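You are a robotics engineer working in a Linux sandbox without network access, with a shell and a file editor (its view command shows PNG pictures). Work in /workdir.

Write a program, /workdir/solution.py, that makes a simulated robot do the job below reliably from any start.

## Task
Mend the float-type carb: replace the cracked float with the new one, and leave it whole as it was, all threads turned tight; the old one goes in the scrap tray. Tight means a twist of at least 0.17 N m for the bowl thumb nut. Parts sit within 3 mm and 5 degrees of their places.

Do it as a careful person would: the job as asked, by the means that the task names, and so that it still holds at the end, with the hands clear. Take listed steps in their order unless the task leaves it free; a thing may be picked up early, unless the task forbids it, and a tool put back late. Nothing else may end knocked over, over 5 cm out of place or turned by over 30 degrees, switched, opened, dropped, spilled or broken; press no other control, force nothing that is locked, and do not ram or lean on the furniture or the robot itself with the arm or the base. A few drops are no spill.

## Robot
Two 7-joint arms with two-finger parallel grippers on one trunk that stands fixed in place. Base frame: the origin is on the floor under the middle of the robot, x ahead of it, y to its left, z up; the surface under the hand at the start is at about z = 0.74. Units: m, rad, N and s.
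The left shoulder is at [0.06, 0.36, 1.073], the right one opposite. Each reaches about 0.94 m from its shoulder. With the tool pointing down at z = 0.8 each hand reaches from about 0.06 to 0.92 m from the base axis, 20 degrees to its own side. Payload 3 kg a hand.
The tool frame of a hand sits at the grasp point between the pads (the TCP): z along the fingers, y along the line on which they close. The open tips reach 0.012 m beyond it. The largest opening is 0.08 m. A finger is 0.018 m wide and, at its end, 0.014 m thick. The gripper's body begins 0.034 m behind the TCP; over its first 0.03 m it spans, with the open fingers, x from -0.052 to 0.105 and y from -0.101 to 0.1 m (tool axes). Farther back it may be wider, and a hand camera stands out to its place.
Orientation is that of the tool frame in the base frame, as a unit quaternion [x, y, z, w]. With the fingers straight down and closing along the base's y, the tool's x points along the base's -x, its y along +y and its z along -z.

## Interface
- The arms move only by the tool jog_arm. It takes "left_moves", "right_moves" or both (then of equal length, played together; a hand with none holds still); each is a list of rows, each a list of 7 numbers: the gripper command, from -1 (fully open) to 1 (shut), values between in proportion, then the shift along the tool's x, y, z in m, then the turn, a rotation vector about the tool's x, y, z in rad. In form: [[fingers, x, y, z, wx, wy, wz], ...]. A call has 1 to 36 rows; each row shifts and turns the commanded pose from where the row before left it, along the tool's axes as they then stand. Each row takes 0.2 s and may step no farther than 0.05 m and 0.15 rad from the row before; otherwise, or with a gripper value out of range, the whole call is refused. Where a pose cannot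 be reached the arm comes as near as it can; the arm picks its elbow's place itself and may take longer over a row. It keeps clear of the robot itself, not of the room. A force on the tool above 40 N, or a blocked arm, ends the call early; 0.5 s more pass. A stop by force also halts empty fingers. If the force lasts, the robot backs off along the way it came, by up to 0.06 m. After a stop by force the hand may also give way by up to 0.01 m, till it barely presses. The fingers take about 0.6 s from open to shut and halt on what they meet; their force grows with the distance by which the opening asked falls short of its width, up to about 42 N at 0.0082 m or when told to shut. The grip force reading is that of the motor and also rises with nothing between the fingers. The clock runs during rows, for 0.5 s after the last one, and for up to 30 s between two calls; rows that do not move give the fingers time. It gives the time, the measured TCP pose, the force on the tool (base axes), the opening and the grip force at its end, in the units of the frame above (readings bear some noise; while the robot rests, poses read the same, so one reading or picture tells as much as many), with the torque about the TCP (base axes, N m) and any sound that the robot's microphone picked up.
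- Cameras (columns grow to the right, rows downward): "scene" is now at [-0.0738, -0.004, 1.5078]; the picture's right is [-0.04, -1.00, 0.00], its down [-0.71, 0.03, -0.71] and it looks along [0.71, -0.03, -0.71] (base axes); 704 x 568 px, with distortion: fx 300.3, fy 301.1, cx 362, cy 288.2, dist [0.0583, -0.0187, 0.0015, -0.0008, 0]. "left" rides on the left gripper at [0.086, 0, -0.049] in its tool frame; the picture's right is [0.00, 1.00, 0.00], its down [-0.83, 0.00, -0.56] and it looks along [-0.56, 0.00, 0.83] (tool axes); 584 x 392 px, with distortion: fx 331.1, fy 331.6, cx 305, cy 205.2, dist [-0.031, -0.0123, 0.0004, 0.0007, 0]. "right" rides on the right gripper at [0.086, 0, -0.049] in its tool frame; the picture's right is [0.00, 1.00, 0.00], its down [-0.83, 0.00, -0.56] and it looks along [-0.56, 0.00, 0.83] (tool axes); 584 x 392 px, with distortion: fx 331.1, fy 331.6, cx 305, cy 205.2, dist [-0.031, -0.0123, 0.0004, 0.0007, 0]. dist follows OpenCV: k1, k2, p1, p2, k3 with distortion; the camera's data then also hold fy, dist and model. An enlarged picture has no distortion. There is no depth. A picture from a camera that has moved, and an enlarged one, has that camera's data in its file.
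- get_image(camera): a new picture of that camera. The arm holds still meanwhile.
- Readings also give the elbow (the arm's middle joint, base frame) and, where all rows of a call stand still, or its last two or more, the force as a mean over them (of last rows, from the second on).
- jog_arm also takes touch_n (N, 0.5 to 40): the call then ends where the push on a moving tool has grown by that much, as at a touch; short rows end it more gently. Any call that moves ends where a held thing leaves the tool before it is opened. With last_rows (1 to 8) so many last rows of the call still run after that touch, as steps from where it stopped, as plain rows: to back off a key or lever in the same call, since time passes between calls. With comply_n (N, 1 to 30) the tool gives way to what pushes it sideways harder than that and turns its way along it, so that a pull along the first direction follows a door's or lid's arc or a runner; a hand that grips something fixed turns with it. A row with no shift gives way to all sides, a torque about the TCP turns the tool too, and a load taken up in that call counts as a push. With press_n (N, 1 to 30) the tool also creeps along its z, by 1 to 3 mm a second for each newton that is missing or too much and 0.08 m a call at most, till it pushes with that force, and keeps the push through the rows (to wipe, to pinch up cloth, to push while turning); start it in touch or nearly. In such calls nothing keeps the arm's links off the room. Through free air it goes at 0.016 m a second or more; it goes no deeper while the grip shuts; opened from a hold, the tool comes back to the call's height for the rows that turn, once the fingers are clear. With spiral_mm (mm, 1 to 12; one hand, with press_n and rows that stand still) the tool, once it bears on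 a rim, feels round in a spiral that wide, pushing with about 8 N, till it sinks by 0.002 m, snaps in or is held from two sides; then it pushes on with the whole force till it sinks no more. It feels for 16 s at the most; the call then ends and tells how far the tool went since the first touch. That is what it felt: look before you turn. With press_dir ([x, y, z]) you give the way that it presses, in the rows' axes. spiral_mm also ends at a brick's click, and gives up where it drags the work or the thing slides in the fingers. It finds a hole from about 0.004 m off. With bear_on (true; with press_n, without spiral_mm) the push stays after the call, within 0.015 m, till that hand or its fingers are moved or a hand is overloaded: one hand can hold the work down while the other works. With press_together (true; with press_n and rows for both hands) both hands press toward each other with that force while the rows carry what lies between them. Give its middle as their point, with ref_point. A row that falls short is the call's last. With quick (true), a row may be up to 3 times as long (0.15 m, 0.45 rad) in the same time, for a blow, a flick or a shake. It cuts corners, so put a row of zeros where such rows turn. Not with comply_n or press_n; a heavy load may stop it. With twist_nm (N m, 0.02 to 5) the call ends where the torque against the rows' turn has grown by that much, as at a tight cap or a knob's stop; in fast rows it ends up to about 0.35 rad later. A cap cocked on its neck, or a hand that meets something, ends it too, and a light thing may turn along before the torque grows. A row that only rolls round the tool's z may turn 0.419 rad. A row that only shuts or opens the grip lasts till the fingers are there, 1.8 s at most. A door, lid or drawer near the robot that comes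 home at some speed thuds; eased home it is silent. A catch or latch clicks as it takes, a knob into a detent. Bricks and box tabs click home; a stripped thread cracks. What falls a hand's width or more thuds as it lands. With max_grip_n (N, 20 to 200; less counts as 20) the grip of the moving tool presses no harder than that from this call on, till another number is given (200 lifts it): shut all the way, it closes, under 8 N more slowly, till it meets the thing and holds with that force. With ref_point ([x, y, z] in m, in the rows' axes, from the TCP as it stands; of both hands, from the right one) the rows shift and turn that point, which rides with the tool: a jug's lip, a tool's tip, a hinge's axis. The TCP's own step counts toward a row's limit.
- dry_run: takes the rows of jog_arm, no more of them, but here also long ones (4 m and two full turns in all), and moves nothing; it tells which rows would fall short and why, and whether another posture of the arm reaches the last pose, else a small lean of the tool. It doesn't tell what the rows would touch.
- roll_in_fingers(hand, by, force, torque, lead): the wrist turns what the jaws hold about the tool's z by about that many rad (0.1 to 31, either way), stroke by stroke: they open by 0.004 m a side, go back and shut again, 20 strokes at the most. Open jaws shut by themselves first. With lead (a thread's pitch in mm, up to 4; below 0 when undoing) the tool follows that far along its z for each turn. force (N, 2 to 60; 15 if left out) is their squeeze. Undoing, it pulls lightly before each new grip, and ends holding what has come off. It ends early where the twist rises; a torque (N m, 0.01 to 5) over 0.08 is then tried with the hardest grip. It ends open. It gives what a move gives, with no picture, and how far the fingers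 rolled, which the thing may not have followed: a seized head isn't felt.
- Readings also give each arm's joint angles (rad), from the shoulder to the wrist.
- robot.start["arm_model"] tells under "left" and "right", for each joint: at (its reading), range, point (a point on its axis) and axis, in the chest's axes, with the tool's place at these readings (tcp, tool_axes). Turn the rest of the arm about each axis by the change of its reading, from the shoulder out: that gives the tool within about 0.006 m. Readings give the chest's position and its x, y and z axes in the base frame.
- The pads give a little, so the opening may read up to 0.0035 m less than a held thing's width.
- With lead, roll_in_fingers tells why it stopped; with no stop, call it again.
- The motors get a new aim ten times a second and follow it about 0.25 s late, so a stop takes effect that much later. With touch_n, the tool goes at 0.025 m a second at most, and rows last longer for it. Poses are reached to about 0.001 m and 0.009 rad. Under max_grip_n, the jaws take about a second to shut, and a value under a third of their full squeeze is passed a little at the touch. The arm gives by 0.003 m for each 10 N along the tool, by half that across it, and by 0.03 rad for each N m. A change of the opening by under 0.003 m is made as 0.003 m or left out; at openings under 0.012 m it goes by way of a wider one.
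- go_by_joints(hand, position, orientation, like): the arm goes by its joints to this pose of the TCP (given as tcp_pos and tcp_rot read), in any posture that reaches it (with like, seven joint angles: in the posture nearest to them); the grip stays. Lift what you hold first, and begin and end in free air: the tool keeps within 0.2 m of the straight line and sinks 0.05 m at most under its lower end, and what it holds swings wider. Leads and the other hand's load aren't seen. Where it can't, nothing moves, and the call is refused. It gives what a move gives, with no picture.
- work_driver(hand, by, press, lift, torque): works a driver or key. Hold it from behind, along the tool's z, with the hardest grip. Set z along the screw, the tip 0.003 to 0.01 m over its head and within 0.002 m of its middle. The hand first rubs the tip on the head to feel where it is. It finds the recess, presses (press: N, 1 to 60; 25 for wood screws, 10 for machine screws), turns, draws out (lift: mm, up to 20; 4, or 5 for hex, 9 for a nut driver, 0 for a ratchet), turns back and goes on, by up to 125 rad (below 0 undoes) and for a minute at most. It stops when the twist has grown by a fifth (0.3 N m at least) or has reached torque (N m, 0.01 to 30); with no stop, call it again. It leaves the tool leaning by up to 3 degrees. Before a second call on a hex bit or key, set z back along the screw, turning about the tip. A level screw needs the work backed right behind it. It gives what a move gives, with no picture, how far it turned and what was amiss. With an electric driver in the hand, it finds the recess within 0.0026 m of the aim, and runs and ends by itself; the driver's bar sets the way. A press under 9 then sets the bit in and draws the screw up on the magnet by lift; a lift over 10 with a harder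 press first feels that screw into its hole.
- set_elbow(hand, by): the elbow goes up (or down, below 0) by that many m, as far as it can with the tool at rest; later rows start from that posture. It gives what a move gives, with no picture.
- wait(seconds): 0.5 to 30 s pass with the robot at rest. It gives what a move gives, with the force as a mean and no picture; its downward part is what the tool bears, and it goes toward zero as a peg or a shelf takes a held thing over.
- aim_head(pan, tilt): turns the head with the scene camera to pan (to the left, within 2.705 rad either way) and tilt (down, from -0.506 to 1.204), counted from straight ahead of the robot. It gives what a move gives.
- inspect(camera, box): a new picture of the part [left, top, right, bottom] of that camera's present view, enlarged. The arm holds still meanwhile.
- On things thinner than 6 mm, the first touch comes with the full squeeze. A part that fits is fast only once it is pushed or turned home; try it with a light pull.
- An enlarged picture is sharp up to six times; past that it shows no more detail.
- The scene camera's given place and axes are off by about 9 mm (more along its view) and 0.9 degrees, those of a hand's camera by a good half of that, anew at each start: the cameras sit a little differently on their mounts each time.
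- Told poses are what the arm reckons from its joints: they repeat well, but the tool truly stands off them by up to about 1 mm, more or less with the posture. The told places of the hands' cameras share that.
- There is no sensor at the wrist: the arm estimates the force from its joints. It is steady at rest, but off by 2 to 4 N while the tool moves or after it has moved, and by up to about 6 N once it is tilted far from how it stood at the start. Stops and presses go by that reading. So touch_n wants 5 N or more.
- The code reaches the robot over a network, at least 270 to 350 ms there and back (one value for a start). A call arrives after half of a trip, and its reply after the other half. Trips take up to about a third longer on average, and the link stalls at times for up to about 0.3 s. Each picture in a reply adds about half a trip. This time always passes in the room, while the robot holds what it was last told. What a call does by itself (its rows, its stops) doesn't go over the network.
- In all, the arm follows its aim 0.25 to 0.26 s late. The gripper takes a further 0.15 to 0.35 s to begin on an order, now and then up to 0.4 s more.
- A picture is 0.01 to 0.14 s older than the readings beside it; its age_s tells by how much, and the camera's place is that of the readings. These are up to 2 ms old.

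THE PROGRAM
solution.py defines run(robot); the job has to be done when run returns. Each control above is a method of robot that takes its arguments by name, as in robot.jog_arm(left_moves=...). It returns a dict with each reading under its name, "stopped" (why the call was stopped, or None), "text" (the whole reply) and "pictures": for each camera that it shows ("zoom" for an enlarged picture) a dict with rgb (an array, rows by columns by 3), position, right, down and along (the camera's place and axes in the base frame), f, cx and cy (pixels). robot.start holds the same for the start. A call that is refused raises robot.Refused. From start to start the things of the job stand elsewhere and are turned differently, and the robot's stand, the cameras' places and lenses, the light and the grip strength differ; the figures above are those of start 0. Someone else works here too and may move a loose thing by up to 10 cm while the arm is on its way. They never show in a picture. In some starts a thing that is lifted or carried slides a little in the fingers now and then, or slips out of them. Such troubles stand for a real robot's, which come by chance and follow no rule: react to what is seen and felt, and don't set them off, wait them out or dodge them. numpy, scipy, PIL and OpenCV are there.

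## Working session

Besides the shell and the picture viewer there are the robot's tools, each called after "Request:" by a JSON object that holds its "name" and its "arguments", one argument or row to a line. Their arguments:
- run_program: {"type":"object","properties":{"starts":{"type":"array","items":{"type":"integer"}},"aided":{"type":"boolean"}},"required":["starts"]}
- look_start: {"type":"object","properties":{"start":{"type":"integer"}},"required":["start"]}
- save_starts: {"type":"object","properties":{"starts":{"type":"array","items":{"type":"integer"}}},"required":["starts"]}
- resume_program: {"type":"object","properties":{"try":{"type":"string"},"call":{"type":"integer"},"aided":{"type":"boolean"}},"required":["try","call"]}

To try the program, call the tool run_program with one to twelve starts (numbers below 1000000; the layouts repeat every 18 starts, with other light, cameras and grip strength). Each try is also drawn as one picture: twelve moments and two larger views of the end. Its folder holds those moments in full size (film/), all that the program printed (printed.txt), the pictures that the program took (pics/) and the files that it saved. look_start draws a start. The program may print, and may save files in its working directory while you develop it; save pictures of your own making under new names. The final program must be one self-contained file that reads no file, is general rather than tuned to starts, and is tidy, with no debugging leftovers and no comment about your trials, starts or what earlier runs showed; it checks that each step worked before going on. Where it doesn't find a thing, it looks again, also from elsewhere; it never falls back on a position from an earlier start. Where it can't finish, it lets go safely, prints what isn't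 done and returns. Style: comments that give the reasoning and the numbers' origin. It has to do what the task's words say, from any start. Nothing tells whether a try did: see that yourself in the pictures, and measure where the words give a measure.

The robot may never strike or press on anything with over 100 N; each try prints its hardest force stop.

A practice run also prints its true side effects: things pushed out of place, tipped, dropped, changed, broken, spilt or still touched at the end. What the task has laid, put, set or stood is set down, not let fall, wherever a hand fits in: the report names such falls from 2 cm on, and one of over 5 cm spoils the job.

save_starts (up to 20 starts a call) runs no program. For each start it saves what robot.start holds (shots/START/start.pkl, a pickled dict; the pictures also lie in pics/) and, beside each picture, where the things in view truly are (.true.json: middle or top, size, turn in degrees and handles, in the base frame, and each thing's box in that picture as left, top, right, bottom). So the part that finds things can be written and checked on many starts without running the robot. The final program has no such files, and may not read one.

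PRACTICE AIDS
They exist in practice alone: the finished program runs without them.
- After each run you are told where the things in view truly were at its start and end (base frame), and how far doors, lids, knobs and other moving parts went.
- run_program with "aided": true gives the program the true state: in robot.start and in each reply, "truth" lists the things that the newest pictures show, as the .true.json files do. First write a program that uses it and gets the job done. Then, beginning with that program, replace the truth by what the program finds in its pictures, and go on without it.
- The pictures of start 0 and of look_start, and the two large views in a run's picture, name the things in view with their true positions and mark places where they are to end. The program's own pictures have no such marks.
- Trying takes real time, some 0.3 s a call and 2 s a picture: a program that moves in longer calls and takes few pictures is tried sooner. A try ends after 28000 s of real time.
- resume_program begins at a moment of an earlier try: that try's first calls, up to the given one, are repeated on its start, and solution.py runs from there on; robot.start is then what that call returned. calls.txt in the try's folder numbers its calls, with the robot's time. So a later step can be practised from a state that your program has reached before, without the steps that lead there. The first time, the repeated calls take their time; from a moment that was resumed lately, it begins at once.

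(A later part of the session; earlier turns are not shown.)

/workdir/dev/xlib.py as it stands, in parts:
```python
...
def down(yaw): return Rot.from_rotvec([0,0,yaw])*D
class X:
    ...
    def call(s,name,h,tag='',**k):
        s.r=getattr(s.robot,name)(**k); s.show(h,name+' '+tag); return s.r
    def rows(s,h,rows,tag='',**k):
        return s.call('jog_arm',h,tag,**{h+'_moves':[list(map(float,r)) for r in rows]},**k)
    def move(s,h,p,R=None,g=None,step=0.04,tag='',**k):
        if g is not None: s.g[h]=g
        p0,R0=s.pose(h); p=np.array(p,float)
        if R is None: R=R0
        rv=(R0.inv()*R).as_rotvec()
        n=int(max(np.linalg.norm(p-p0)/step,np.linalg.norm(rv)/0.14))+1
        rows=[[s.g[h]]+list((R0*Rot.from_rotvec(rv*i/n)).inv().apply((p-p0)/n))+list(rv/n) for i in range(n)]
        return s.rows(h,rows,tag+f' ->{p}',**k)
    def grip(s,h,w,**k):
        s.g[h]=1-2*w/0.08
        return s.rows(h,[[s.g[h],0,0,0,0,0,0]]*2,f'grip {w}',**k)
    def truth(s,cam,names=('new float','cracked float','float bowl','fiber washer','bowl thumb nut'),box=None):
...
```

```bash
cd /workdir; d=$(ls -d runs/* | tail -1); grep -v "^      |" $d/printed.txt | sed 's/jog_arm //; s/stop=None//; s/stop=stopped in row \([0-9]*\).*/STOP\1/; s/T=\[[^]]*\]//' | cut -c1-170; ls $d/pics/*.png | xargs -n1 basename | tr '\n' ' '; tail -1 $d/calls.txt
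```

```text
[310.2]  ->[ 0.594 -0.153  0.87 ] p=[ 0.5941 -0.1531  0.8711] rv=[-0.004  -0.006  -0.4191] F=[0.7, -2.7, 1.9]  w=0.0389 gf=42.1 
      T cracked float [0.595, -0.154, 0.859] -114.0 1 [0.85, 0.869]
[312.1]  ->[ 0.594 -0.153  0.775] p=[ 0.5937 -0.1533  0.7752] rv=[-0.002   0.002  -0.4211] F=[-0.1, -0.7, 1.1]  w=0.0389 gf=41.4 
[313.7]  ->[ 0.594 -0.153  0.755] p=[ 0.5942 -0.153   0.7649] rv=[ 0.      0.004  -0.4211] F=[1.8, -2.5, 0.9]  w=0.0389 gf=41.5 STOP1
[315.3] grip 0.048 p=[ 0.5942 -0.153   0.7649] rv=[ 0.      0.004  -0.4211] F=[1.6, -2.5, 0.6]  w=0.0478 gf=0.0 
[316.9]  ->[ 0.594 -0.153  0.89 ] p=[ 0.593  -0.1524  0.8904] rv=[ 0.002  -0.004  -0.4211] F=[1.2, -2.7, 1.0]  w=0.0478 gf=0.0 
      T cracked float [0.595, -0.153, 0.753] -114.0 0 [0.744, 0.763]
[319.6]  ->[0.747 0.033 0.89 ] p=[0.7459 0.0327 0.8895] rv=[0.     0.004  0.3905] F=[1.7, -2.9, 0.6]  w=0.0559 gf=0.0 
      T new float [0.747, 0.033, 0.749] 102.0 0 [0.74, 0.759]
      T new float [0.747, 0.033, 0.749] 102.0 0 [0.74, 0.759]
[324.1]  ->[0.747 0.033 0.82 ] p=[0.7472 0.034  0.8211] rv=[ 0.     -0.0081  0.3865] F=[0.7, -1.3, 0.3]  w=0.0559 gf=0.0 
      T new float [0.747, 0.033, 0.749] 102.0 0 [0.74, 0.759]
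[327.8]  ->[0.747 0.033 0.761] p=[0.7474 0.0332 0.7607] rv=[0.002  0.002  0.3866] F=[1.3, -2.1, 1.0]  w=0.0559 gf=0.0 
[329.9] grip 0 p=[0.7473 0.0332 0.7607] rv=[0.002  0.002  0.3783] F=[0.9, -2.0, 0.8]  w=0.0389 gf=42.0 
      T new float [0.747, 0.033, 0.75] 102.0 0 [0.74, 0.759]
[331.9]  ->[0.747 0.033 0.885] p=[0.7467 0.0328 0.8846] rv=[0.002  0.     0.3885] F=[2.5, -2.9, 2.3]  w=0.0389 gf=42.0 
[333.2]  ->[0.67  0.05  0.885] p=[0.6699 0.0509 0.8851] rv=[-0.006   0.      0.3783] F=[0.8, -1.5, 1.7]  w=0.0389 gf=42.4 
[336.4]  ->[0.67  0.05  0.885] p=[0.671  0.0501 0.8854] rv=[ 0.0021  0.0064 -1.2798] F=[0.6, -1.9, 1.8]  w=0.0389 gf=41.8 
[339.8]  ->[0.67 0.05 0.88] p=[0.6693 0.0493 0.8799] rv=[ 0.0089 -0.003  -2.9693] F=[1.3, -2.0, 0.9]  w=0.0389 gf=41.7 
      T new float [0.669, 0.049, 0.869] -90.0 0 [0.859, 0.878]
      T new float [0.67, 0.049, 0.869] -91.0 0 [0.859, 0.878]
[342.9]  ->[0.67  0.05  0.845] p=[0.6695 0.0502 0.8449] rv=[-0.006   0.     -2.9775] F=[1.5, -2.0, 1.9]  w=0.0389 gf=41.4 
      T new float [0.67, 0.05, 0.834] -91.0 0 [0.824, 0.844]
[345.6]  ->[0.67  0.05  0.815] p=[0.6705 0.0498 0.8227] rv=[-0.006   0.     -2.9693] F=[0.7, -2.0, 1.7]  w=0.0389 gf=41.8 STOP1
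      T new float [0.67, 0.05, 0.812] -90.0 0 [0.802, 0.821]
[347.4] grip 0.05 p=[0.6705 0.0499 0.8227] rv=[-0.006   0.     -2.9693] F=[0.7, -1.9, 1.2]  w=0.0499 gf=0.0 
[348.6]  ->[0.67 0.05 0.88] p=[0.6698 0.0497 0.8792] rv=[ 0.003  -0.0059 -2.9574] F=[1.3, -0.7, 0.5]  w=0.0499 gf=0.0 
      T new float [0.67, 0.05, 0.811] -90.0 0 [0.802, 0.821]
[352.2]  ->[0.67 0.05 0.88] p=[0.6694 0.0494 0.8806] rv=[ 0.0066  0.0044 -1.4845] F=[1.1, -2.0, 0.3]  w=0.0499 gf=0.0 
[355.3]  ->[ 0.55  -0.001  0.88 ] p=[0.5496 0.0002 0.8803] rv=[-0.006  0.    -0.002] F=[1.2, -2.0, 1.7]  w=0.0798 gf=0.1 
[356.7]  ->[ 0.55  -0.001  0.772] p=[ 0.5497 -0.0014  0.7718] rv=[ 0.004  0.    -0.004] F=[1.0, -3.1, 0.9]  w=0.0798 gf=0.0 
[359.0] grip 0 p=[ 0.5499 -0.001   0.7716] rv=[ 0.004 -0.002 -0.004] F=[1.2, -2.7, 0.8]  w=0.0529 gf=41.9 
      T float bowl [0.55, -0.001, 0.759] -90.0 0 [0.74, 0.778]
[360.9]  ->[ 0.55  -0.001  0.89 ] p=[ 0.5507 -0.0008  0.8896] rv=[0.004 0.004 0.006] F=[1.9, -1.4, -2.0]  w=0.0529 gf=42.0 
[362.5]  ->[0.67 0.05 0.89] p=[0.6704 0.0488 0.8913] rv=[-0.006 -0.002  0.   ] F=[1.6, -1.8, 0.1]  w=0.0529 gf=41.6 
      T float bowl [0.67, 0.049, 0.879] -90.0 0 [0.859, 0.898]
[365.0]  ->[0.67 0.05 0.86] p=[0.6698 0.0509 0.859 ] rv=[ 0.006 -0.002 -0.008] F=[1.5, -2.1, 0.9]  w=0.0529 gf=41.7 
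[367.4]  ->[0.67 0.05 0.82] p=[0.67   0.0497 0.8298] rv=[-0.006 -0.002  0.004] F=[0.9, -1.1, 1.9]  w=0.0529 gf=41.8 STOP1
      T float bowl [0.67, 0.05, 0.817] -89.0 0 [0.798, 0.837]
[369.5] grip 0.07 p=[0.67   0.0497 0.8298] rv=[-0.006 -0.002  0.004] F=[0.5, -1.2, 2.0]  w=0.0699 gf=0.0 
[370.7]  ->[0.67 0.05 0.88] p=[0.67   0.05   0.8793] rv=[ 0.002  0.004 -0.006] F=[0.5, -1.6, -0.1]  w=0.0699 gf=0.0 
      T float bowl [0.67, 0.049, 0.817] -89.0 0 [0.798, 0.837]
[372.8]  ->[0.55 0.08 0.88] p=[0.5492 0.0806 0.8808] rv=[-0.002 -0.006  0.004] F=[1.1, -2.2, 0.4]  w=0.0398 gf=0.1 
[374.2]  ->[0.55  0.08  0.765] p=[0.5507 0.0794 0.765 ] rv=[0.002 0.006 0.004] F=[1.1, -0.8, 0.9]  w=0.0398 gf=0.0 
[376.0]  ->[0.55  0.08  0.745] p=[0.5504 0.0793 0.7524] rv=[ 0.002  0.004 -0.006] F=[1.7, -2.0, 1.9]  w=0.0398 gf=0.1 STOP1
[377.6] grip 0 p=[0.5497 0.0799 0.7525] rv=[ 0.002  0.004 -0.006] F=[0.6, -3.4, 0.9]  w=0.0186 gf=41.8 
      T fiber washer [0.55, 0.08, 0.742] -89.0 0 [0.74, 0.744]
[379.6]  ->[0.55 0.08 0.88] p=[0.5493 0.0807 0.8795] rv=[0.    0.    0.004] F=[1.8, -0.8, 0.9]  w=0.0186 gf=41.9 
[381.3]  ->[0.67 0.05 0.87] p=[0.6706 0.0493 0.8706] rv=[-0.002 -0.002  0.004] F=[0.5, -3.2, 2.0]  w=0.0186 gf=42.0 
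      T fiber washer [0.671, 0.049, 0.86] -89.0 0 [0.858, 0.862]
      T fiber washer [0.671, 0.049, 0.86] -89.0 0 [0.858, 0.862]
[383.9]  ->[0.67 0.05 0.84] p=[0.6699 0.0497 0.8581] rv=[-0.002  0.    -0.006] F=[-0.2, -1.7, 0.8]  w=0.0184 gf=41.6 STOP1
      T fiber washer [0.671, 0.049, 0.848] -90.0 0 [0.846, 0.85]
[386.0] grip 0.035 p=[0.6702 0.0493 0.8586] rv=[-0.002 -0.002 -0.006] F=[1.2, -2.1, 1.2]  w=0.0354 gf=0.0 
[387.0]  ->[0.67 0.05 0.88] p=[0.6698 0.0501 0.8792] rv=[-0.002 -0.002  0.004] F=[0.7, -2.6, -0.8]  w=0.0354 gf=0.1 
      T fiber washer [0.67, 0.05, 0.839] -88.0 0 [0.837, 0.841]
[389.1]  ->[0.55 0.15 0.88] p=[0.5495 0.15   0.8815] rv=[ 0.004 -0.002  0.004] F=[0.0, -1.8, 0.6]  w=0.0396 gf=0.0 
[390.8]  ->[0.55  0.15  0.755] p=[0.5503 0.15   0.7552] rv=[-0.002  0.004 -0.006] F=[0.6, -1.6, 0.7]  w=0.0396 gf=0.0 
[392.4] grip 0 p=[0.5502 0.1501 0.7551] rv=[-0.002  0.004 -0.006] F=[0.8, -1.3, 0.7]  w=0.0 gf=32.6 
[394.2]  ->[0.55 0.15 0.88] p=[0.5501 0.1497 0.8795] rv=[ 0.006 -0.004  0.004] F=[-0.5, -2.3, 1.5]  w=0.0 gf=32.0 
[395.8]  ->[0.67 0.05 0.87] p=[0.6693 0.0496 0.8699] rv=[-0.002  0.006 -0.004] F=[0.2, -2.0, 0.6]  w=0.0 gf=32.4 
      T bowl thumb nut [0.642, 0.144, 0.747] 16.0 0 [0.74, 0.754]
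[398.0]  ->[0.67 0.05 0.85] p=[0.6701 0.0497 0.8592] rv=[-0.006  0.004 -0.002] F=[1.3, -0.6, 1.2]  w=0.0 gf=32.6 STOP1
      T bowl thumb nut [0.642, 0.144, 0.747] 16.0 0 [0.74, 0.754]
102_left.png 108_left.png 110_left.png 111_zoom.png 113_left.png 116_left.png 122_left.png 123_zoom.png 125_left.png 127_left.png 130_zoom.png 136_left.png 139_left.png 142_left.png 145_left.png 151_left.png 154_left.png 155_zoom.png 157_left.png 160_left.png 167_left.png 169_left.png 146 398.3 s get_image
```

```bash
cd /workdir; cat > dev/e6.py <<'EOF'
def run(robot):
    x=X(robot); h='left'; x.g[h]=1
    C=np.array([0.67,0.05])
    def to(p,R=D,**k):
        x.move(h,p,R,**k)
    def T(n=['bowl thumb nut'],box=None): return x.truth(h,names=n,box=box)
    to([*C,0.90])
    to([0.642,0.144,0.90],down(-0.7),g=0)
    to([0.642,0.144,0.755],down(-0.7))
    x.grip(h,0)
    T()
    to([0.642,0.144,0.88],down(-0.7))
    to([*C,0.88],down(0.9))
    to([*C,0.87],down(0.9))
    T()
    to([*C,0.85],down(0.9),touch_n=6)
    T()
    # manual strokes, clockwise from above = +wz
    def stroke(a,lead,g,**k):
        n=int(np.ceil(abs(a)/0.4))
        return x.rows(h,[[g,0,0,lead*a/(2*np.pi)/n,0,0,a/n]]*n,f'stroke {a}',**k)
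    stroke(4.0,0.001,1,press_n=5)
    T()
    for i in range(12):
        x.grip(h,0.034)
        stroke(-4.0,0,x.g[h])
        x.grip(h,0)
        stroke(4.0,0.001,1,twist_nm=0.25)
        T()
        if x.r['stopped']: break
    x.call('wait',h,seconds=1)
    for i in range(8):
        stroke(0.05,0.001,1)
        T()
EOF
cat dev/xlib.py dev/e6.py > solution.py
```

```text
(no output)
```

Request:
{"name": "resume_program", "arguments": {
  "try": "runs/007_start0",
  "call": 143,
  "aided": true
}}

```text
start 0: the program ran to its end; ended at 513 s after 75 calls; force stops 0; side effects: cb nut is still touched; picture: runs/008_start0/film.png
truly, at the start (base frame, m): new float middle [0.747, 0.033, 0.749], turned 102.0 degrees; float bowl middle [0.67, 0.05, 0.817], turned -90.0 degrees; fiber washer middle [0.67, 0.05, 0.838], turned -90.0 degrees; bowl thumb nut middle [0.67, 0.05, 0.847], turned -90.0 degrees; scrap tray top [0.594, -0.153, 0.744], turned -114.0 degrees; scrap tray middle [0.594, -0.153, 0.754], turned -114.0 degrees; push rod middle [0.773, 0.321, 0.801], turned -90.0 degrees; head nut middle [0.59, 0.38, 0.748], turned -90.0 degrees; push rod middle [0.774, 0.371, 0.801], turned -90.0 degrees; rocker arm middle [0.685, 0.345, 0.746], turned -90.0 degrees; head nut middle [0.59, 0.43, 0.748], turned -90.0 degrees; rocker arm middle [0.685, 0.4, 0.746], turned -90.0 degrees; rocker nut middle [0.65, 0.465, 0.749], turned -90.0 degrees; head nut middle [0.59, 0.48, 0.748], turned -90.0 degrees; push rod stand middle [0.775, 0.345, 0.758], turned -90.0 degrees; blue valve spring middle [0.71, 0.465, 0.752], turned -90.0 degrees
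truly, at the end (base frame, m): float bowl middle [0.67, 0.049, 0.817], turned -89.0 degrees; fiber washer middle [0.67, 0.05, 0.838], turned -88.0 degrees; bowl thumb nut middle [0.67, 0.05, 0.847], turned 108.0 degrees; cracked float middle [0.595, -0.153, 0.753], turned -114.0 degrees; scrap tray top [0.594, -0.153, 0.744], turned -114.0 degrees; washer peg middle [0.756, 0.215, 0.754], turned -69.0 degrees; scrap tray middle [0.594, -0.153, 0.754], turned -114.0 degrees; carburetor leaflet middle [0.906, -0.105, 0.873], turned -95.0 degrees; push rod middle [0.773, 0.321, 0.801], turned -90.0 degrees; rocker arm middle [0.685, 0.345, 0.746], turned -90.0 degrees; push rod stand middle [0.775, 0.345, 0.758], turned -90.0 degrees; push rod middle [0.774, 0.371, 0.801], turned -90.0 degrees; head nut middle [0.59, 0.38, 0.748], turned -90.0 degrees; rocker arm middle [0.685, 0.4, 0.746], turned -90.0 degrees; head nut middle [0.59, 0.43, 0.748], turned -90.0 degrees; rocker nut middle [0.65, 0.465, 0.749], turned -90.0 degrees
112] F=[1.3, -0.3, 0.6] T=[0.1, 0.15, 0.08] w=0.034 gf=0.0 stop=None
[496.9] jog_arm grip 0 p=[0.6697 0.0496 0.8498] rv=[ 0.0041 -0.0062  0.9004] F=[1.2, -0.4, 1.5] T=[0.1, 0.16, 0.15] w=0.0235 gf=42.1 stop=None
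[499.0] jog_arm stroke 4.0 p=[0.6701 0.0497 0.8496] rv=[ 0.0021 -0.0021 -1.015 ] F=[5.6, -3.3, 0.3] T=[0.14, 0.31, 0.2] w=0.023 gf=42.1 stop=stopped in row 7 (left hand): the torque grew by the amount asked; the commanded pose is now the measured one
      | stopped in row 7 (left hand): the torque grew by the amount asked; the commanded pose is now the measured one
      T bowl thumb nut [0.67, 0.05, 0.847] 110.0 0 [0.84, 0.854]
[501.3] wait  p=[0.6701 0.0497 0.8496] rv=[ 0.0042 -0.0021 -1.015 ] F=[7.3, -5.1, 0.3] T=[0.22, 0.32, 0.28] w=0.023 gf=42.1 stop=None
[502.3] jog_arm stroke 0.05 p=[0.6699 0.0501 0.8496] rv=[ 0.0021 -0.0021 -1.0561] F=[2.4, -3.1, 0.6] T=[0.13, 0.04, 0.37] w=0.023 gf=42.1 stop=None
      T bowl thumb nut [0.67, 0.05, 0.847] 110.0 0 [0.84, 0.854]
[503.7] jog_arm stroke 0.05 p=[0.6699 0.0502 0.8496] rv=[ 0.0021  0.     -1.1055] F=[-2.1, -1.1, 2.5] T=[0.13, -0.06, 0.32] w=0.0232 gf=42.3 stop=None
      T bowl thumb nut [0.67, 0.05, 0.847] 109.0 0 [0.84, 0.854]
[505.2] jog_arm stroke 0.05 p=[0.6699 0.0502 0.8496] rv=[ 0.0021  0.     -1.1549] F=[-0.3, -2.5, 0.9] T=[0.24, 0.03, 0.25] w=0.0232 gf=41.8 stop=None
      T bowl thumb nut [0.67, 0.05, 0.847] 109.0 0 [0.84, 0.854]
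[506.6] jog_arm stroke 0.05 p=[0.6699 0.0502 0.8496] rv=[ 0.     -0.0021 -1.2082] F=[-0.2, -1.9, 3.0] T=[0.19, 0.15, 0.11] w=0.0235 gf=42.1 stop=None
      T bowl thumb nut [0.67, 0.05, 0.847] 109.0 0 [0.84, 0.854]
[508.1] jog_arm stroke 0.05 p=[0.6699 0.0501 0.8496] rv=[ 0.     -0.0021 -1.2598] F=[-0.4, -1.5, 1.1] T=[0.15, -0.08, 0.11] w=0.0235 gf=42.1 stop=None
      T bowl thumb nut [0.67, 0.05, 0.847] 109.0 0 [0.84, 0.854]
[509.6] jog_arm stroke 0.05 p=[0.6699 0.0503 0.8496] rv=[ 0.0022 -0.0043 -1.3126] F=[-0.5, -2.7, 0.2] T=[0.26, -0.04, 0.06] w=0.0235 gf=41.9 stop=None
      T bowl thumb nut [0.67, 0.05, 0.847] 108.0 0 [0.84, 0.854]
[511.1] jog_arm stroke 0.05 p=[0.6699 0.0503 0.8496] rv=[ 0.0022 -0.0043 -1.361 ] F=[1.6, -1.7, -0.4] T=[0.17, 0.19, 0.12] w=0.0232 gf=41.8 stop=None
      T bowl thumb nut [0.67, 0.05, 0.847] 108.0 0 [0.84, 0.854]
[512.6] jog_arm stroke 0.05 p=[0.6699 0.0502 0.8496] rv=[ 0.     -0.0022 -1.4151] F=[2.2, -2.3, -0.1] T=[0.27, 0.22, 0.09] w=0.023 gf=41.8 stop=None
      T bowl thumb nut [0.67, 0.05, 0.847] 108.0 0 [0.84, 0.854]
```

```bash
cd /workdir; cat > pr.sh <<'EOF'
#!/bin/bash
d=${1:-$(ls -d runs/* | tail -1)}
grep -v "^      | stopped in" $d/printed.txt | sed 's/jog_arm //; s/stop=None//; s/; the commanded pose now.*//' | cut -c1-230
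EOF
chmod +x pr.sh; ./pr.sh
```

```text
[396.8]  ->[0.67 0.05 0.9 ] p=[0.6699 0.0506 0.9001] rv=[-0.006 -0.004  0.006] F=[1.6, -1.6, 0.3] T=[0.16, 0.19, 0.04] w=0.0 gf=32.6 
[398.8]  ->[0.642 0.144 0.9  ] p=[0.6424 0.144  0.9014] rv=[ 0.      0.0041 -0.7042] F=[1.9, -2.7, 0.5] T=[0.34, 0.13, -0.03] w=0.04 gf=0.1 
[400.4]  ->[0.642 0.144 0.755] p=[0.6425 0.1432 0.7549] rv=[ 0.0041  0.002  -0.7023] F=[-0.3, -2.5, 1.0] T=[0.16, -0.06, 0.17] w=0.04 gf=0.0 
[402.0] grip 0 p=[0.6423 0.144  0.7543] rv=[ 0.0041  0.002  -0.7023] F=[1.1, -1.9, 0.6] T=[0.13, 0.04, 0.11] w=0.0232 gf=42.1 
      T bowl thumb nut [0.642, 0.144, 0.747] 15.0 0 [0.74, 0.754]
[404.1]  ->[0.642 0.144 0.88 ] p=[0.6416 0.1443 0.8804] rv=[-0.0061 -0.0041 -0.6916] F=[1.2, -2.7, -0.8] T=[0.28, 0.07, -0.06] w=0.0232 gf=41.9 
[407.3]  ->[0.67 0.05 0.88] p=[0.6698 0.0499 0.8792] rv=[0.0062 0.     0.8915] F=[-0.4, -2.2, -0.1] T=[0.13, 0.09, 0.01] w=0.0232 gf=42.1 
[408.3]  ->[0.67 0.05 0.87] p=[0.6697 0.0501 0.8702] rv=[-0.0021  0.0041  0.904 ] F=[1.5, -3.0, 1.2] T=[0.39, 0.1, 0.13] w=0.0232 gf=42.1 
      T bowl thumb nut [0.669, 0.05, 0.863] 107.0 0 [0.856, 0.87]
[410.4]  ->[0.67 0.05 0.85] p=[0.6701 0.05   0.8607] rv=[-0.0021  0.      0.9041] F=[1.7, -1.9, 1.8] T=[0.31, 0.07, 0.14] w=0.0232 gf=42.4 stop=stopped in row 1 (left hand): the force on the tool changed by as much as was asked
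      T bowl thumb nut [0.67, 0.05, 0.853] 107.0 0 [0.846, 0.86]
[414.5] stroke 4.0 p=[0.67   0.0499 0.8599] rv=[ 0.0062  0.     -3.1076] F=[0.3, -1.5, 4.7] T=[0.22, 0.21, 0.22] w=0.0232 gf=41.7 
      T bowl thumb nut [0.67, 0.05, 0.853] -123.0 0 [0.846, 0.86]
[417.0] grip 0.034 p=[0.67   0.0499 0.8599] rv=[ 0.0062  0.     -3.1096] F=[1.2, -1.8, 1.4] T=[0.14, 0.16, 0.2] w=0.0343 gf=0.1 
[419.8] stroke -4.0 p=[0.6702 0.0503 0.8587] rv=[ 0.0021 -0.0041  0.913 ] F=[1.4, -1.0, 0.4] T=[0.04, 0.04, 0.06] w=0.0343 gf=0.0 
[421.4] grip 0 p=[0.6701 0.0501 0.8586] rv=[ 0.0021 -0.0021  0.9023] F=[1.2, -1.4, -0.1] T=[0.16, 0.08, 0.11] w=0.0235 gf=42.2 
[424.2] stroke 4.0 p=[0.6698 0.0498 0.8581] rv=[ 0.0062  0.     -3.1036] F=[0.8, -1.7, 3.3] T=[0.17, 0.16, 0.03] w=0.0235 gf=42.2 
      T bowl thumb nut [0.67, 0.05, 0.852] 8.0 0 [0.845, 0.859]
[426.3] grip 0.034 p=[0.6699 0.0497 0.857 ] rv=[ 0.0062  0.     -3.1016] F=[0.2, -2.1, 0.7] T=[0.18, -0.02, 0.08] w=0.0345 gf=0.0 
[429.1] stroke -4.0 p=[0.6694 0.0506 0.8569] rv=[-0.0021 -0.0041  0.9112] F=[1.1, -1.7, 0.1] T=[0.23, 0.1, 0.06] w=0.0345 gf=0.1 
[430.7] grip 0 p=[0.6702 0.05   0.8571] rv=[-0.0041 -0.0041  0.9022] F=[0.4, -1.8, 1.4] T=[0.17, 0.07, 0.05] w=0.023 gf=41.8 
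[433.5] stroke 4.0 p=[0.6697 0.0499 0.8565] rv=[ 0.0062 -0.0031 -3.0996] F=[0.2, -3.5, 0.4] T=[0.23, 0.0, 0.08] w=0.023 gf=41.9 
      T bowl thumb nut [0.67, 0.05, 0.851] 138.0 0 [0.844, 0.858]
[435.6] grip 0.034 p=[0.6697 0.0499 0.8565] rv=[ 0.0062 -0.0031 -3.0976] F=[0.3, -2.9, 0.3] T=[0.26, -0.01, 0.09] w=0.034 gf=0.1 
[438.4] stroke -4.0 p=[0.6699 0.0501 0.8564] rv=[-0.0021 -0.0041  0.913 ] F=[0.7, -2.1, 2.0] T=[0.13, 0.06, -0.01] w=0.034 gf=0.0 
[440.0] grip 0 p=[0.67   0.0502 0.8563] rv=[ 0.     -0.0041  0.904 ] F=[2.2, -2.8, 1.8] T=[0.17, 0.09, 0.02] w=0.0235 gf=42.4 
[443.2] stroke 4.0 p=[0.6696 0.05   0.8559] rv=[ 0.0093 -0.0031 -3.0976] F=[1.5, -1.2, 3.5] T=[0.16, 0.2, 0.0] w=0.0235 gf=42.4 
      T bowl thumb nut [0.67, 0.05, 0.851] -91.0 0 [0.844, 0.858]
[445.1] grip 0.034 p=[0.6696 0.0502 0.8555] rv=[ 0.0093 -0.0031 -3.0976] F=[2.3, -1.3, 0.9] T=[0.17, 0.21, 0.02] w=0.0345 gf=0.0 
[447.9] stroke -4.0 p=[0.6696 0.0501 0.8551] rv=[-0.0041 -0.0041  0.904 ] F=[0.6, -1.1, 0.3] T=[0.17, 0.07, 0.17] w=0.0345 gf=0.0 
[449.5] grip 0 p=[0.6701 0.0498 0.8555] rv=[-0.0041 -0.0062  0.8978] F=[2.3, -2.7, -0.1] T=[0.13, 0.04, 0.09] w=0.0232 gf=41.9 
[452.3] stroke 4.0 p=[0.6702 0.05   0.8549] rv=[ 0.0093 -0.0031 -3.0976] F=[0.0, -2.5, 3.0] T=[0.37, 0.14, 0.02] w=0.0232 gf=42.4 
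      T bowl thumb nut [0.67, 0.05, 0.85] 40.0 0 [0.843, 0.857]
[454.3] grip 0.034 p=[0.67   0.0501 0.8544] rv=[ 0.0093 -0.0031 -3.0996] F=[1.0, -3.3, 0.1] T=[0.46, 0.1, 0.01] w=0.0343 gf=0.0 
[457.1] stroke -4.0 p=[0.6702 0.0508 0.8542] rv=[ 0.     -0.0021  0.9067] F=[2.1, -2.7, 1.2] T=[0.34, 0.23, 0.1] w=0.0343 gf=0.0 
[458.7] grip 0 p=[0.6703 0.0501 0.8542] rv=[ 0.     -0.0021  0.9005] F=[2.5, -3.4, 0.7] T=[0.21, 0.19, 0.07] w=0.023 gf=42.3 
[461.5] stroke 4.0 p=[0.6697 0.0499 0.8538] rv=[ 0.0031  0.0031 -3.1036] F=[1.2, -1.2, -0.3] T=[0.27, 0.06, -0.03] w=0.023 gf=42.0 
      T bowl thumb nut [0.67, 0.05, 0.849] 170.0 0 [0.842, 0.856]
[463.6] grip 0.034 p=[0.6697 0.0499 0.8538] rv=[ 0.0031  0.0031 -3.0996] F=[1.1, -1.5, -0.2] T=[0.28, 0.11, 0.0] w=0.034 gf=0.1 
[466.5] stroke -4.0 p=[0.6699 0.0504 0.8535] rv=[ 0.0041 -0.0021  0.9049] F=[1.7, -1.7, 0.2] T=[0.16, 0.14, 0.1] w=0.034 gf=0.1 
[468.1] grip 0 p=[0.6702 0.0502 0.8535] rv=[ 0.0021 -0.0021  0.9023] F=[1.2, -1.6, 0.2] T=[0.1, -0.03, 0.07] w=0.0235 gf=41.7 
[471.1] stroke 4.0 p=[0.6695 0.0498 0.8527] rv=[ 0.0093  0.     -3.0996] F=[1.0, -3.2, 0.9] T=[0.26, 0.0, 0.03] w=0.0235 gf=41.7 
      T bowl thumb nut [0.67, 0.05, 0.849] -59.0 0 [0.842, 0.856]
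[473.0] grip 0.034 p=[0.6695 0.0498 0.8527] rv=[ 0.0093  0.0031 -3.0996] F=[0.9, -1.8, 0.7] T=[0.21, 0.06, 0.02] w=0.0336 gf=0.0 
[475.8] stroke -4.0 p=[0.6696 0.0503 0.8514] rv=[ 0.0021 -0.0041  0.9067] F=[1.1, -3.0, -0.1] T=[0.43, 0.15, 0.17] w=0.0336 gf=0.0 
[477.2] grip 0 p=[0.67   0.0496 0.852 ] rv=[ 0.     -0.0062  0.9022] F=[2.7, -3.5, -0.1] T=[0.22, 0.01, 0.09] w=0.023 gf=42.4 
[480.1] stroke 4.0 p=[0.6701 0.0497 0.8514] rv=[ 0.0093  0.0031 -3.1016] F=[1.4, -2.3, 0.8] T=[0.37, 0.22, 0.04] w=0.023 gf=41.7 
      T bowl thumb nut [0.67, 0.05, 0.848] 74.0 0 [0.841, 0.855]
[482.0] grip 0.034 p=[0.6701 0.0498 0.8515] rv=[ 0.0093  0.0031 -3.1016] F=[2.2, -2.7, 0.5] T=[0.35, 0.2, 0.05] w=0.034 gf=0.0 
[484.8] stroke -4.0 p=[0.6697 0.0499 0.8514] rv=[ 0.0021 -0.0041  0.9085] F=[0.1, -1.7, 0.2] T=[0.11, 0.01, -0.03] w=0.034 gf=0.1 
[486.4] grip 0 p=[0.67   0.0498 0.8517] rv=[ 0.0021 -0.0041  0.9023] F=[2.6, -2.9, 1.8] T=[0.15, 0.16, 0.01] w=0.023 gf=42.5 
[490.4] stroke 4.0 p=[0.6702 0.0499 0.8509] rv=[ 0.0062  0.     -3.1056] F=[1.3, -1.9, 3.4] T=[0.23, 0.13, 0.08] w=0.023 gf=42.0 
      T bowl thumb nut [0.67, 0.05, 0.848] -157.0 0 [0.841, 0.855]
[492.5] grip 0.034 p=[0.6698 0.0503 0.8504] rv=[ 0.0093  0.     -3.1016] F=[1.7, -2.7, 1.1] T=[0.27, 0.06, 0.13] w=0.034 gf=0.1 
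[495.3] stroke -4.0 p=[0.6697 0.0498 0.8495] rv=[ 0.0041 -0.0062  0.9112] F=[1.3, -0.3, 0.6] T=[0.1, 0.15, 0.08] w=0.034 gf=0.0 
[496.9] grip 0 p=[0.6697 0.0496 0.8498] rv=[ 0.0041 -0.0062  0.9004] F=[1.2, -0.4, 1.5] T=[0.1, 0.16, 0.15] w=0.0235 gf=42.1 
[499.0] stroke 4.0 p=[0.6701 0.0497 0.8496] rv=[ 0.0021 -0.0021 -1.015 ] F=[5.6, -3.3, 0.3] T=[0.14, 0.31, 0.2] w=0.023 gf=42.1 stop=stopped in row 7 (left hand): the torque grew by the amount asked; the commanded pose is now the 
      T bowl thumb nut [0.67, 0.05, 0.847] 110.0 0 [0.84, 0.854]
[501.3] wait  p=[0.6701 0.0497 0.8496] rv=[ 0.0042 -0.0021 -1.015 ] F=[7.3, -5.1, 0.3] T=[0.22, 0.32, 0.28] w=0.023 gf=42.1 
[502.3] stroke 0.05 p=[0.6699 0.0501 0.8496] rv=[ 0.0021 -0.0021 -1.0561] F=[2.4, -3.1, 0.6] T=[0.13, 0.04, 0.37] w=0.023 gf=42.1 
      T bowl thumb nut [0.67, 0.05, 0.847] 110.0 0 [0.84, 0.854]
[503.7] stroke 0.05 p=[0.6699 0.0502 0.8496] rv=[ 0.0021  0.     -1.1055] F=[-2.1, -1.1, 2.5] T=[0.13, -0.06, 0.32] w=0.0232 gf=42.3 
      T bowl thumb nut [0.67, 0.05, 0.847] 109.0 0 [0.84, 0.854]
[505.2] stroke 0.05 p=[0.6699 0.0502 0.8496] rv=[ 0.0021  0.     -1.1549] F=[-0.3, -2.5, 0.9] T=[0.24, 0.03, 0.25] w=0.0232 gf=41.8 
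      T bowl thumb nut [0.67, 0.05, 0.847] 109.0 0 [0.84, 0.854]
[506.6] stroke 0.05 p=[0.6699 0.0502 0.8496] rv=[ 0.     -0.0021 -1.2082] F=[-0.2, -1.9, 3.0] T=[0.19, 0.15, 0.11] w=0.0235 gf=42.1 
      T bowl thumb nut [0.67, 0.05, 0.847] 109.0 0 [0.84, 0.854]
[508.1] stroke 0.05 p=[0.6699 0.0501 0.8496] rv=[ 0.     -0.0021 -1.2598] F=[-0.4, -1.5, 1.1] T=[0.15, -0.08, 0.11] w=0.0235 gf=42.1 
      T bowl thumb nut [0.67, 0.05, 0.847] 109.0 0 [0.84, 0.854]
[509.6] stroke 0.05 p=[0.6699 0.0503 0.8496] rv=[ 0.0022 -0.0043 -1.3126] F=[-0.5, -2.7, 0.2] T=[0.26, -0.04, 0.06] w=0.0235 gf=41.9 
      T bowl thumb nut [0.67, 0.05, 0.847] 108.0 0 [0.84, 0.854]
[511.1] stroke 0.05 p=[0.6699 0.0503 0.8496] rv=[ 0.0022 -0.0043 -1.361 ] F=[1.6, -1.7, -0.4] T=[0.17, 0.19, 0.12] w=0.0232 gf=41.8 
      T bowl thumb nut [0.67, 0.05, 0.847] 108.0 0 [0.84, 0.854]
[512.6] stroke 0.05 p=[0.6699 0.0502 0.8496] rv=[ 0.     -0.0022 -1.4151] F=[2.2, -2.3, -0.1] T=[0.27, 0.22, 0.09] w=0.023 gf=41.8 
      T bowl thumb nut [0.67, 0.05, 0.847] 108.0 0 [0.84, 0.854]
```

```bash
cd /workdir; grep -n "49[0-9]\.[0-9] s" runs/008_start0/calls.txt | tr '\n' ';'; cat > dev/e7.py <<'EOF'
def run(robot):
    x=X(robot); h='left'; x.g[h]=1
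    def T(n=['bowl thumb nut'],box=None): return x.truth(h,names=n,box=box)
    def stroke(a,g,step,**k):
        n=int(np.ceil(abs(a)/step))
        return x.rows(h,[[g,0,0,0,0,0,a/n]]*n,f'stroke {a} {k}',**k)
    stroke(1.0,1,0.4)
    T()
    for tw in [0.1,0.15,0.2,0.3,0.4,0.5,0.7]:
        stroke(0.72,1,0.02,twist_nm=tw)
        T()
        x.grip(h,0.034)
        stroke(-0.3,x.g[h],0.3)
        stroke(0.06,x.g[h],0.02)
        x.grip(h,0)
    for tw in [0.1,0.15,0.2,0.25,0.3,0.4]:
        stroke(-0.5,1,0.02,twist_nm=tw)
        T()
        if not x.r['stopped']: break
        x.grip(h,0.034)
        stroke(-0.06,x.g[h],0.02)
        x.grip(h,0)
    stroke(-1.0,1,0.3)
    T()
    x.call('roll_in_fingers',h,hand=h,by=6.0,force=25,lead=1.0,torque=0.25)
    T()
    x.call('roll_in_fingers',h,hand=h,by=3.0,force=25,lead=1.0,torque=0.5)
    T()
EOF
cat dev/xlib.py dev/e7.py > solution.py
```

```text
195:195 490.4 s jog_arm;196:196 490.7 s get_image;197:197 492.5 s jog_arm;198:198 495.3 s jog_arm;199:199 496.9 s jog_arm;200:200 499.0 s jog_arm;201:201 499.3 s get_image;
```

Request:
{"name": "resume_program", "arguments": {
  "try": "runs/008_start0",
  "call": 199,
  "aided": true
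}}

```text
start 0: the program ran to its end; ended at 647 s after 77 calls; force stops 0; side effects: none; picture: runs/009_start0/film.png
truly, at the start (base frame, m): new float middle [0.747, 0.033, 0.749], turned 102.0 degrees; float bowl middle [0.67, 0.05, 0.817], turned -90.0 degrees; fiber washer middle [0.67, 0.05, 0.838], turned -90.0 degrees; bowl thumb nut middle [0.67, 0.05, 0.847], turned -90.0 degrees; scrap tray top [0.594, -0.153, 0.744], turned -114.0 degrees; scrap tray middle [0.594, -0.153, 0.754], turned -114.0 degrees; push rod middle [0.773, 0.321, 0.801], turned -90.0 degrees; head nut middle [0.59, 0.38, 0.748], turned -90.0 degrees; push rod middle [0.774, 0.371, 0.801], turned -90.0 degrees; rocker arm middle [0.685, 0.345, 0.746], turned -90.0 degrees; head nut middle [0.59, 0.43, 0.748], turned -90.0 degrees; rocker arm middle [0.685, 0.4, 0.746], turned -90.0 degrees; rocker nut middle [0.65, 0.465, 0.749], turned -90.0 degrees; head nut middle [0.59, 0.48, 0.748], turned -90.0 degrees; push rod stand middle [0.775, 0.345, 0.758], turned -90.0 degrees; blue valve spring middle [0.71, 0.465, 0.752], turned -90.0 degrees
truly, at the end (base frame, m): float bowl middle [0.67, 0.049, 0.817], turned -89.0 degrees; fiber washer middle [0.67, 0.05, 0.838], turned -88.0 degrees; bowl thumb nut middle [0.67, 0.05, 0.847], turned 123.0 degrees; cracked float middle [0.595, -0.153, 0.753], turned -114.0 degrees; scrap tray top [0.594, -0.153, 0.744], turned -114.0 degrees; washer peg middle [0.756, 0.215, 0.754], turned -69.0 degrees; scrap tray middle [0.594, -0.153, 0.754], turned -114.0 degrees; carburetor leaflet middle [0.906, -0.105, 0.873], turned -95.0 degrees; push rod middle [0.773, 0.321, 0.801], turned -90.0 degrees; rocker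 arm middle [0.685, 0.345, 0.746], turned -90.0 degrees; push rod stand middle [0.775, 0.345, 0.758], turned -90.0 degrees; push rod middle [0.774, 0.371, 0.801], turned -90.0 degrees; head nut middle [0.59, 0.38, 0.748], turned -90.0 degrees; rocker arm middle [0.685, 0.4, 0.746], turned -90.0 degrees; head nut middle [0.59, 0.43, 0.748], turned -90.0 degrees; rocker nut middle [0.65, 0.465, 0.749], turned -90.0 degrees
sured one
      T bowl thumb nut [0.67, 0.05, 0.847] 111.0 0 [0.84, 0.854]
[601.1] jog_arm grip 0.034 p=[0.67   0.0499 0.8496] rv=[-0.002  -0.008  -0.2829] F=[0.4, -2.0, 0.6] T=[0.24, 0.06, 0.09] w=0.0343 gf=0.0 stop=None
[602.5] jog_arm stroke -0.06 {} p=[0.67   0.0498 0.8495] rv=[ 0.     -0.008  -0.2244] F=[2.3, -2.0, 1.5] T=[0.29, 0.21, 0.17] w=0.0343 gf=0.0 stop=None
[604.1] jog_arm grip 0 p=[0.67   0.0499 0.8496] rv=[ 0.     -0.008  -0.2244] F=[1.7, -0.7, 1.7] T=[0.29, 0.1, 0.18] w=0.0235 gf=42.1 stop=None
[605.4] jog_arm stroke -0.5 {'twist_nm': 0.3} p=[0.67   0.0499 0.8496] rv=[ 0.     -0.008  -0.2105] F=[0.3, -3.0, 2.0] T=[0.47, 0.03, 0.28] w=0.0235 gf=42.1 stop=stopped in row 3 (left hand): the torque grew by the amount asked; the commanded pose is now the measured one
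      | stopped in row 3 (left hand): the torque grew by the amount asked; the commanded pose is now the measured one
      T bowl thumb nut [0.67, 0.05, 0.847] 112.0 0 [0.84, 0.854]
[607.3] jog_arm grip 0.034 p=[0.67   0.0499 0.8496] rv=[ 0.     -0.008  -0.2125] F=[0.3, -2.6, 1.7] T=[0.33, 0.06, 0.12] w=0.0345 gf=0.1 stop=None
[608.7] jog_arm stroke -0.06 {} p=[0.6703 0.0503 0.8494] rv=[ 0.     -0.008  -0.1562] F=[2.5, -2.4, 0.4] T=[0.3, 0.31, 0.01] w=0.0345 gf=0.0 stop=None
[610.3] jog_arm grip 0 p=[0.6702 0.0499 0.8495] rv=[ 0.     -0.008  -0.1562] F=[0.8, -1.6, 2.0] T=[0.23, 0.36, 0.03] w=0.0235 gf=42.2 stop=None
[618.5] jog_arm stroke -0.5 {'twist_nm': 0.4} p=[0.6703 0.05   0.8494] rv=[ 0.     -0.008   0.3375] F=[0.8, -1.9, 1.3] T=[0.37, 0.12, -0.12] w=0.023 gf=42.1 stop=None
      T bowl thumb nut [0.67, 0.05, 0.847] 121.0 0 [0.84, 0.854]
[620.6] jog_arm stroke -1.0 {} p=[0.6701 0.0501 0.8496] rv=[-0.0065 -0.0022  1.3498] F=[0.8, -1.2, 1.6] T=[0.17, 0.08, 0.0] w=0.023 gf=42.3 stop=None
      T bowl thumb nut [0.67, 0.05, 0.848] 179.0 0 [0.841, 0.855]
[636.2] roll_in_fingers  p=[0.6701 0.05   0.8493] rv=[ 0.     -0.0022  1.3938] F=[0.2, -2.3, -0.2] T=[0.29, -0.06, -0.04] w=0.0361 gf=0.0 stop=the twist at the wrist rose to the torque asked for
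      | fingers rolled: 0.733
      | strokes: 2
      | stopped: the twist at the wrist rose to the torque asked for
      T bowl thumb nut [0.67, 0.05, 0.847] 125.0 0 [0.84, 0.854]
[646.2] roll_in_fingers  p=[0.6697 0.0506 0.8488] rv=[ 0.0022  0.     -1.6047] F=[0.2, -0.4, 1.5] T=[0.07, -0.05, 0.04] w=0.0366 gf=0.0 stop=None
      | fingers rolled: 3.002
      | strokes: 2
      T bowl thumb nut [0.67, 0.05, 0.847] 123.0 0 [0.84, 0.854]
```

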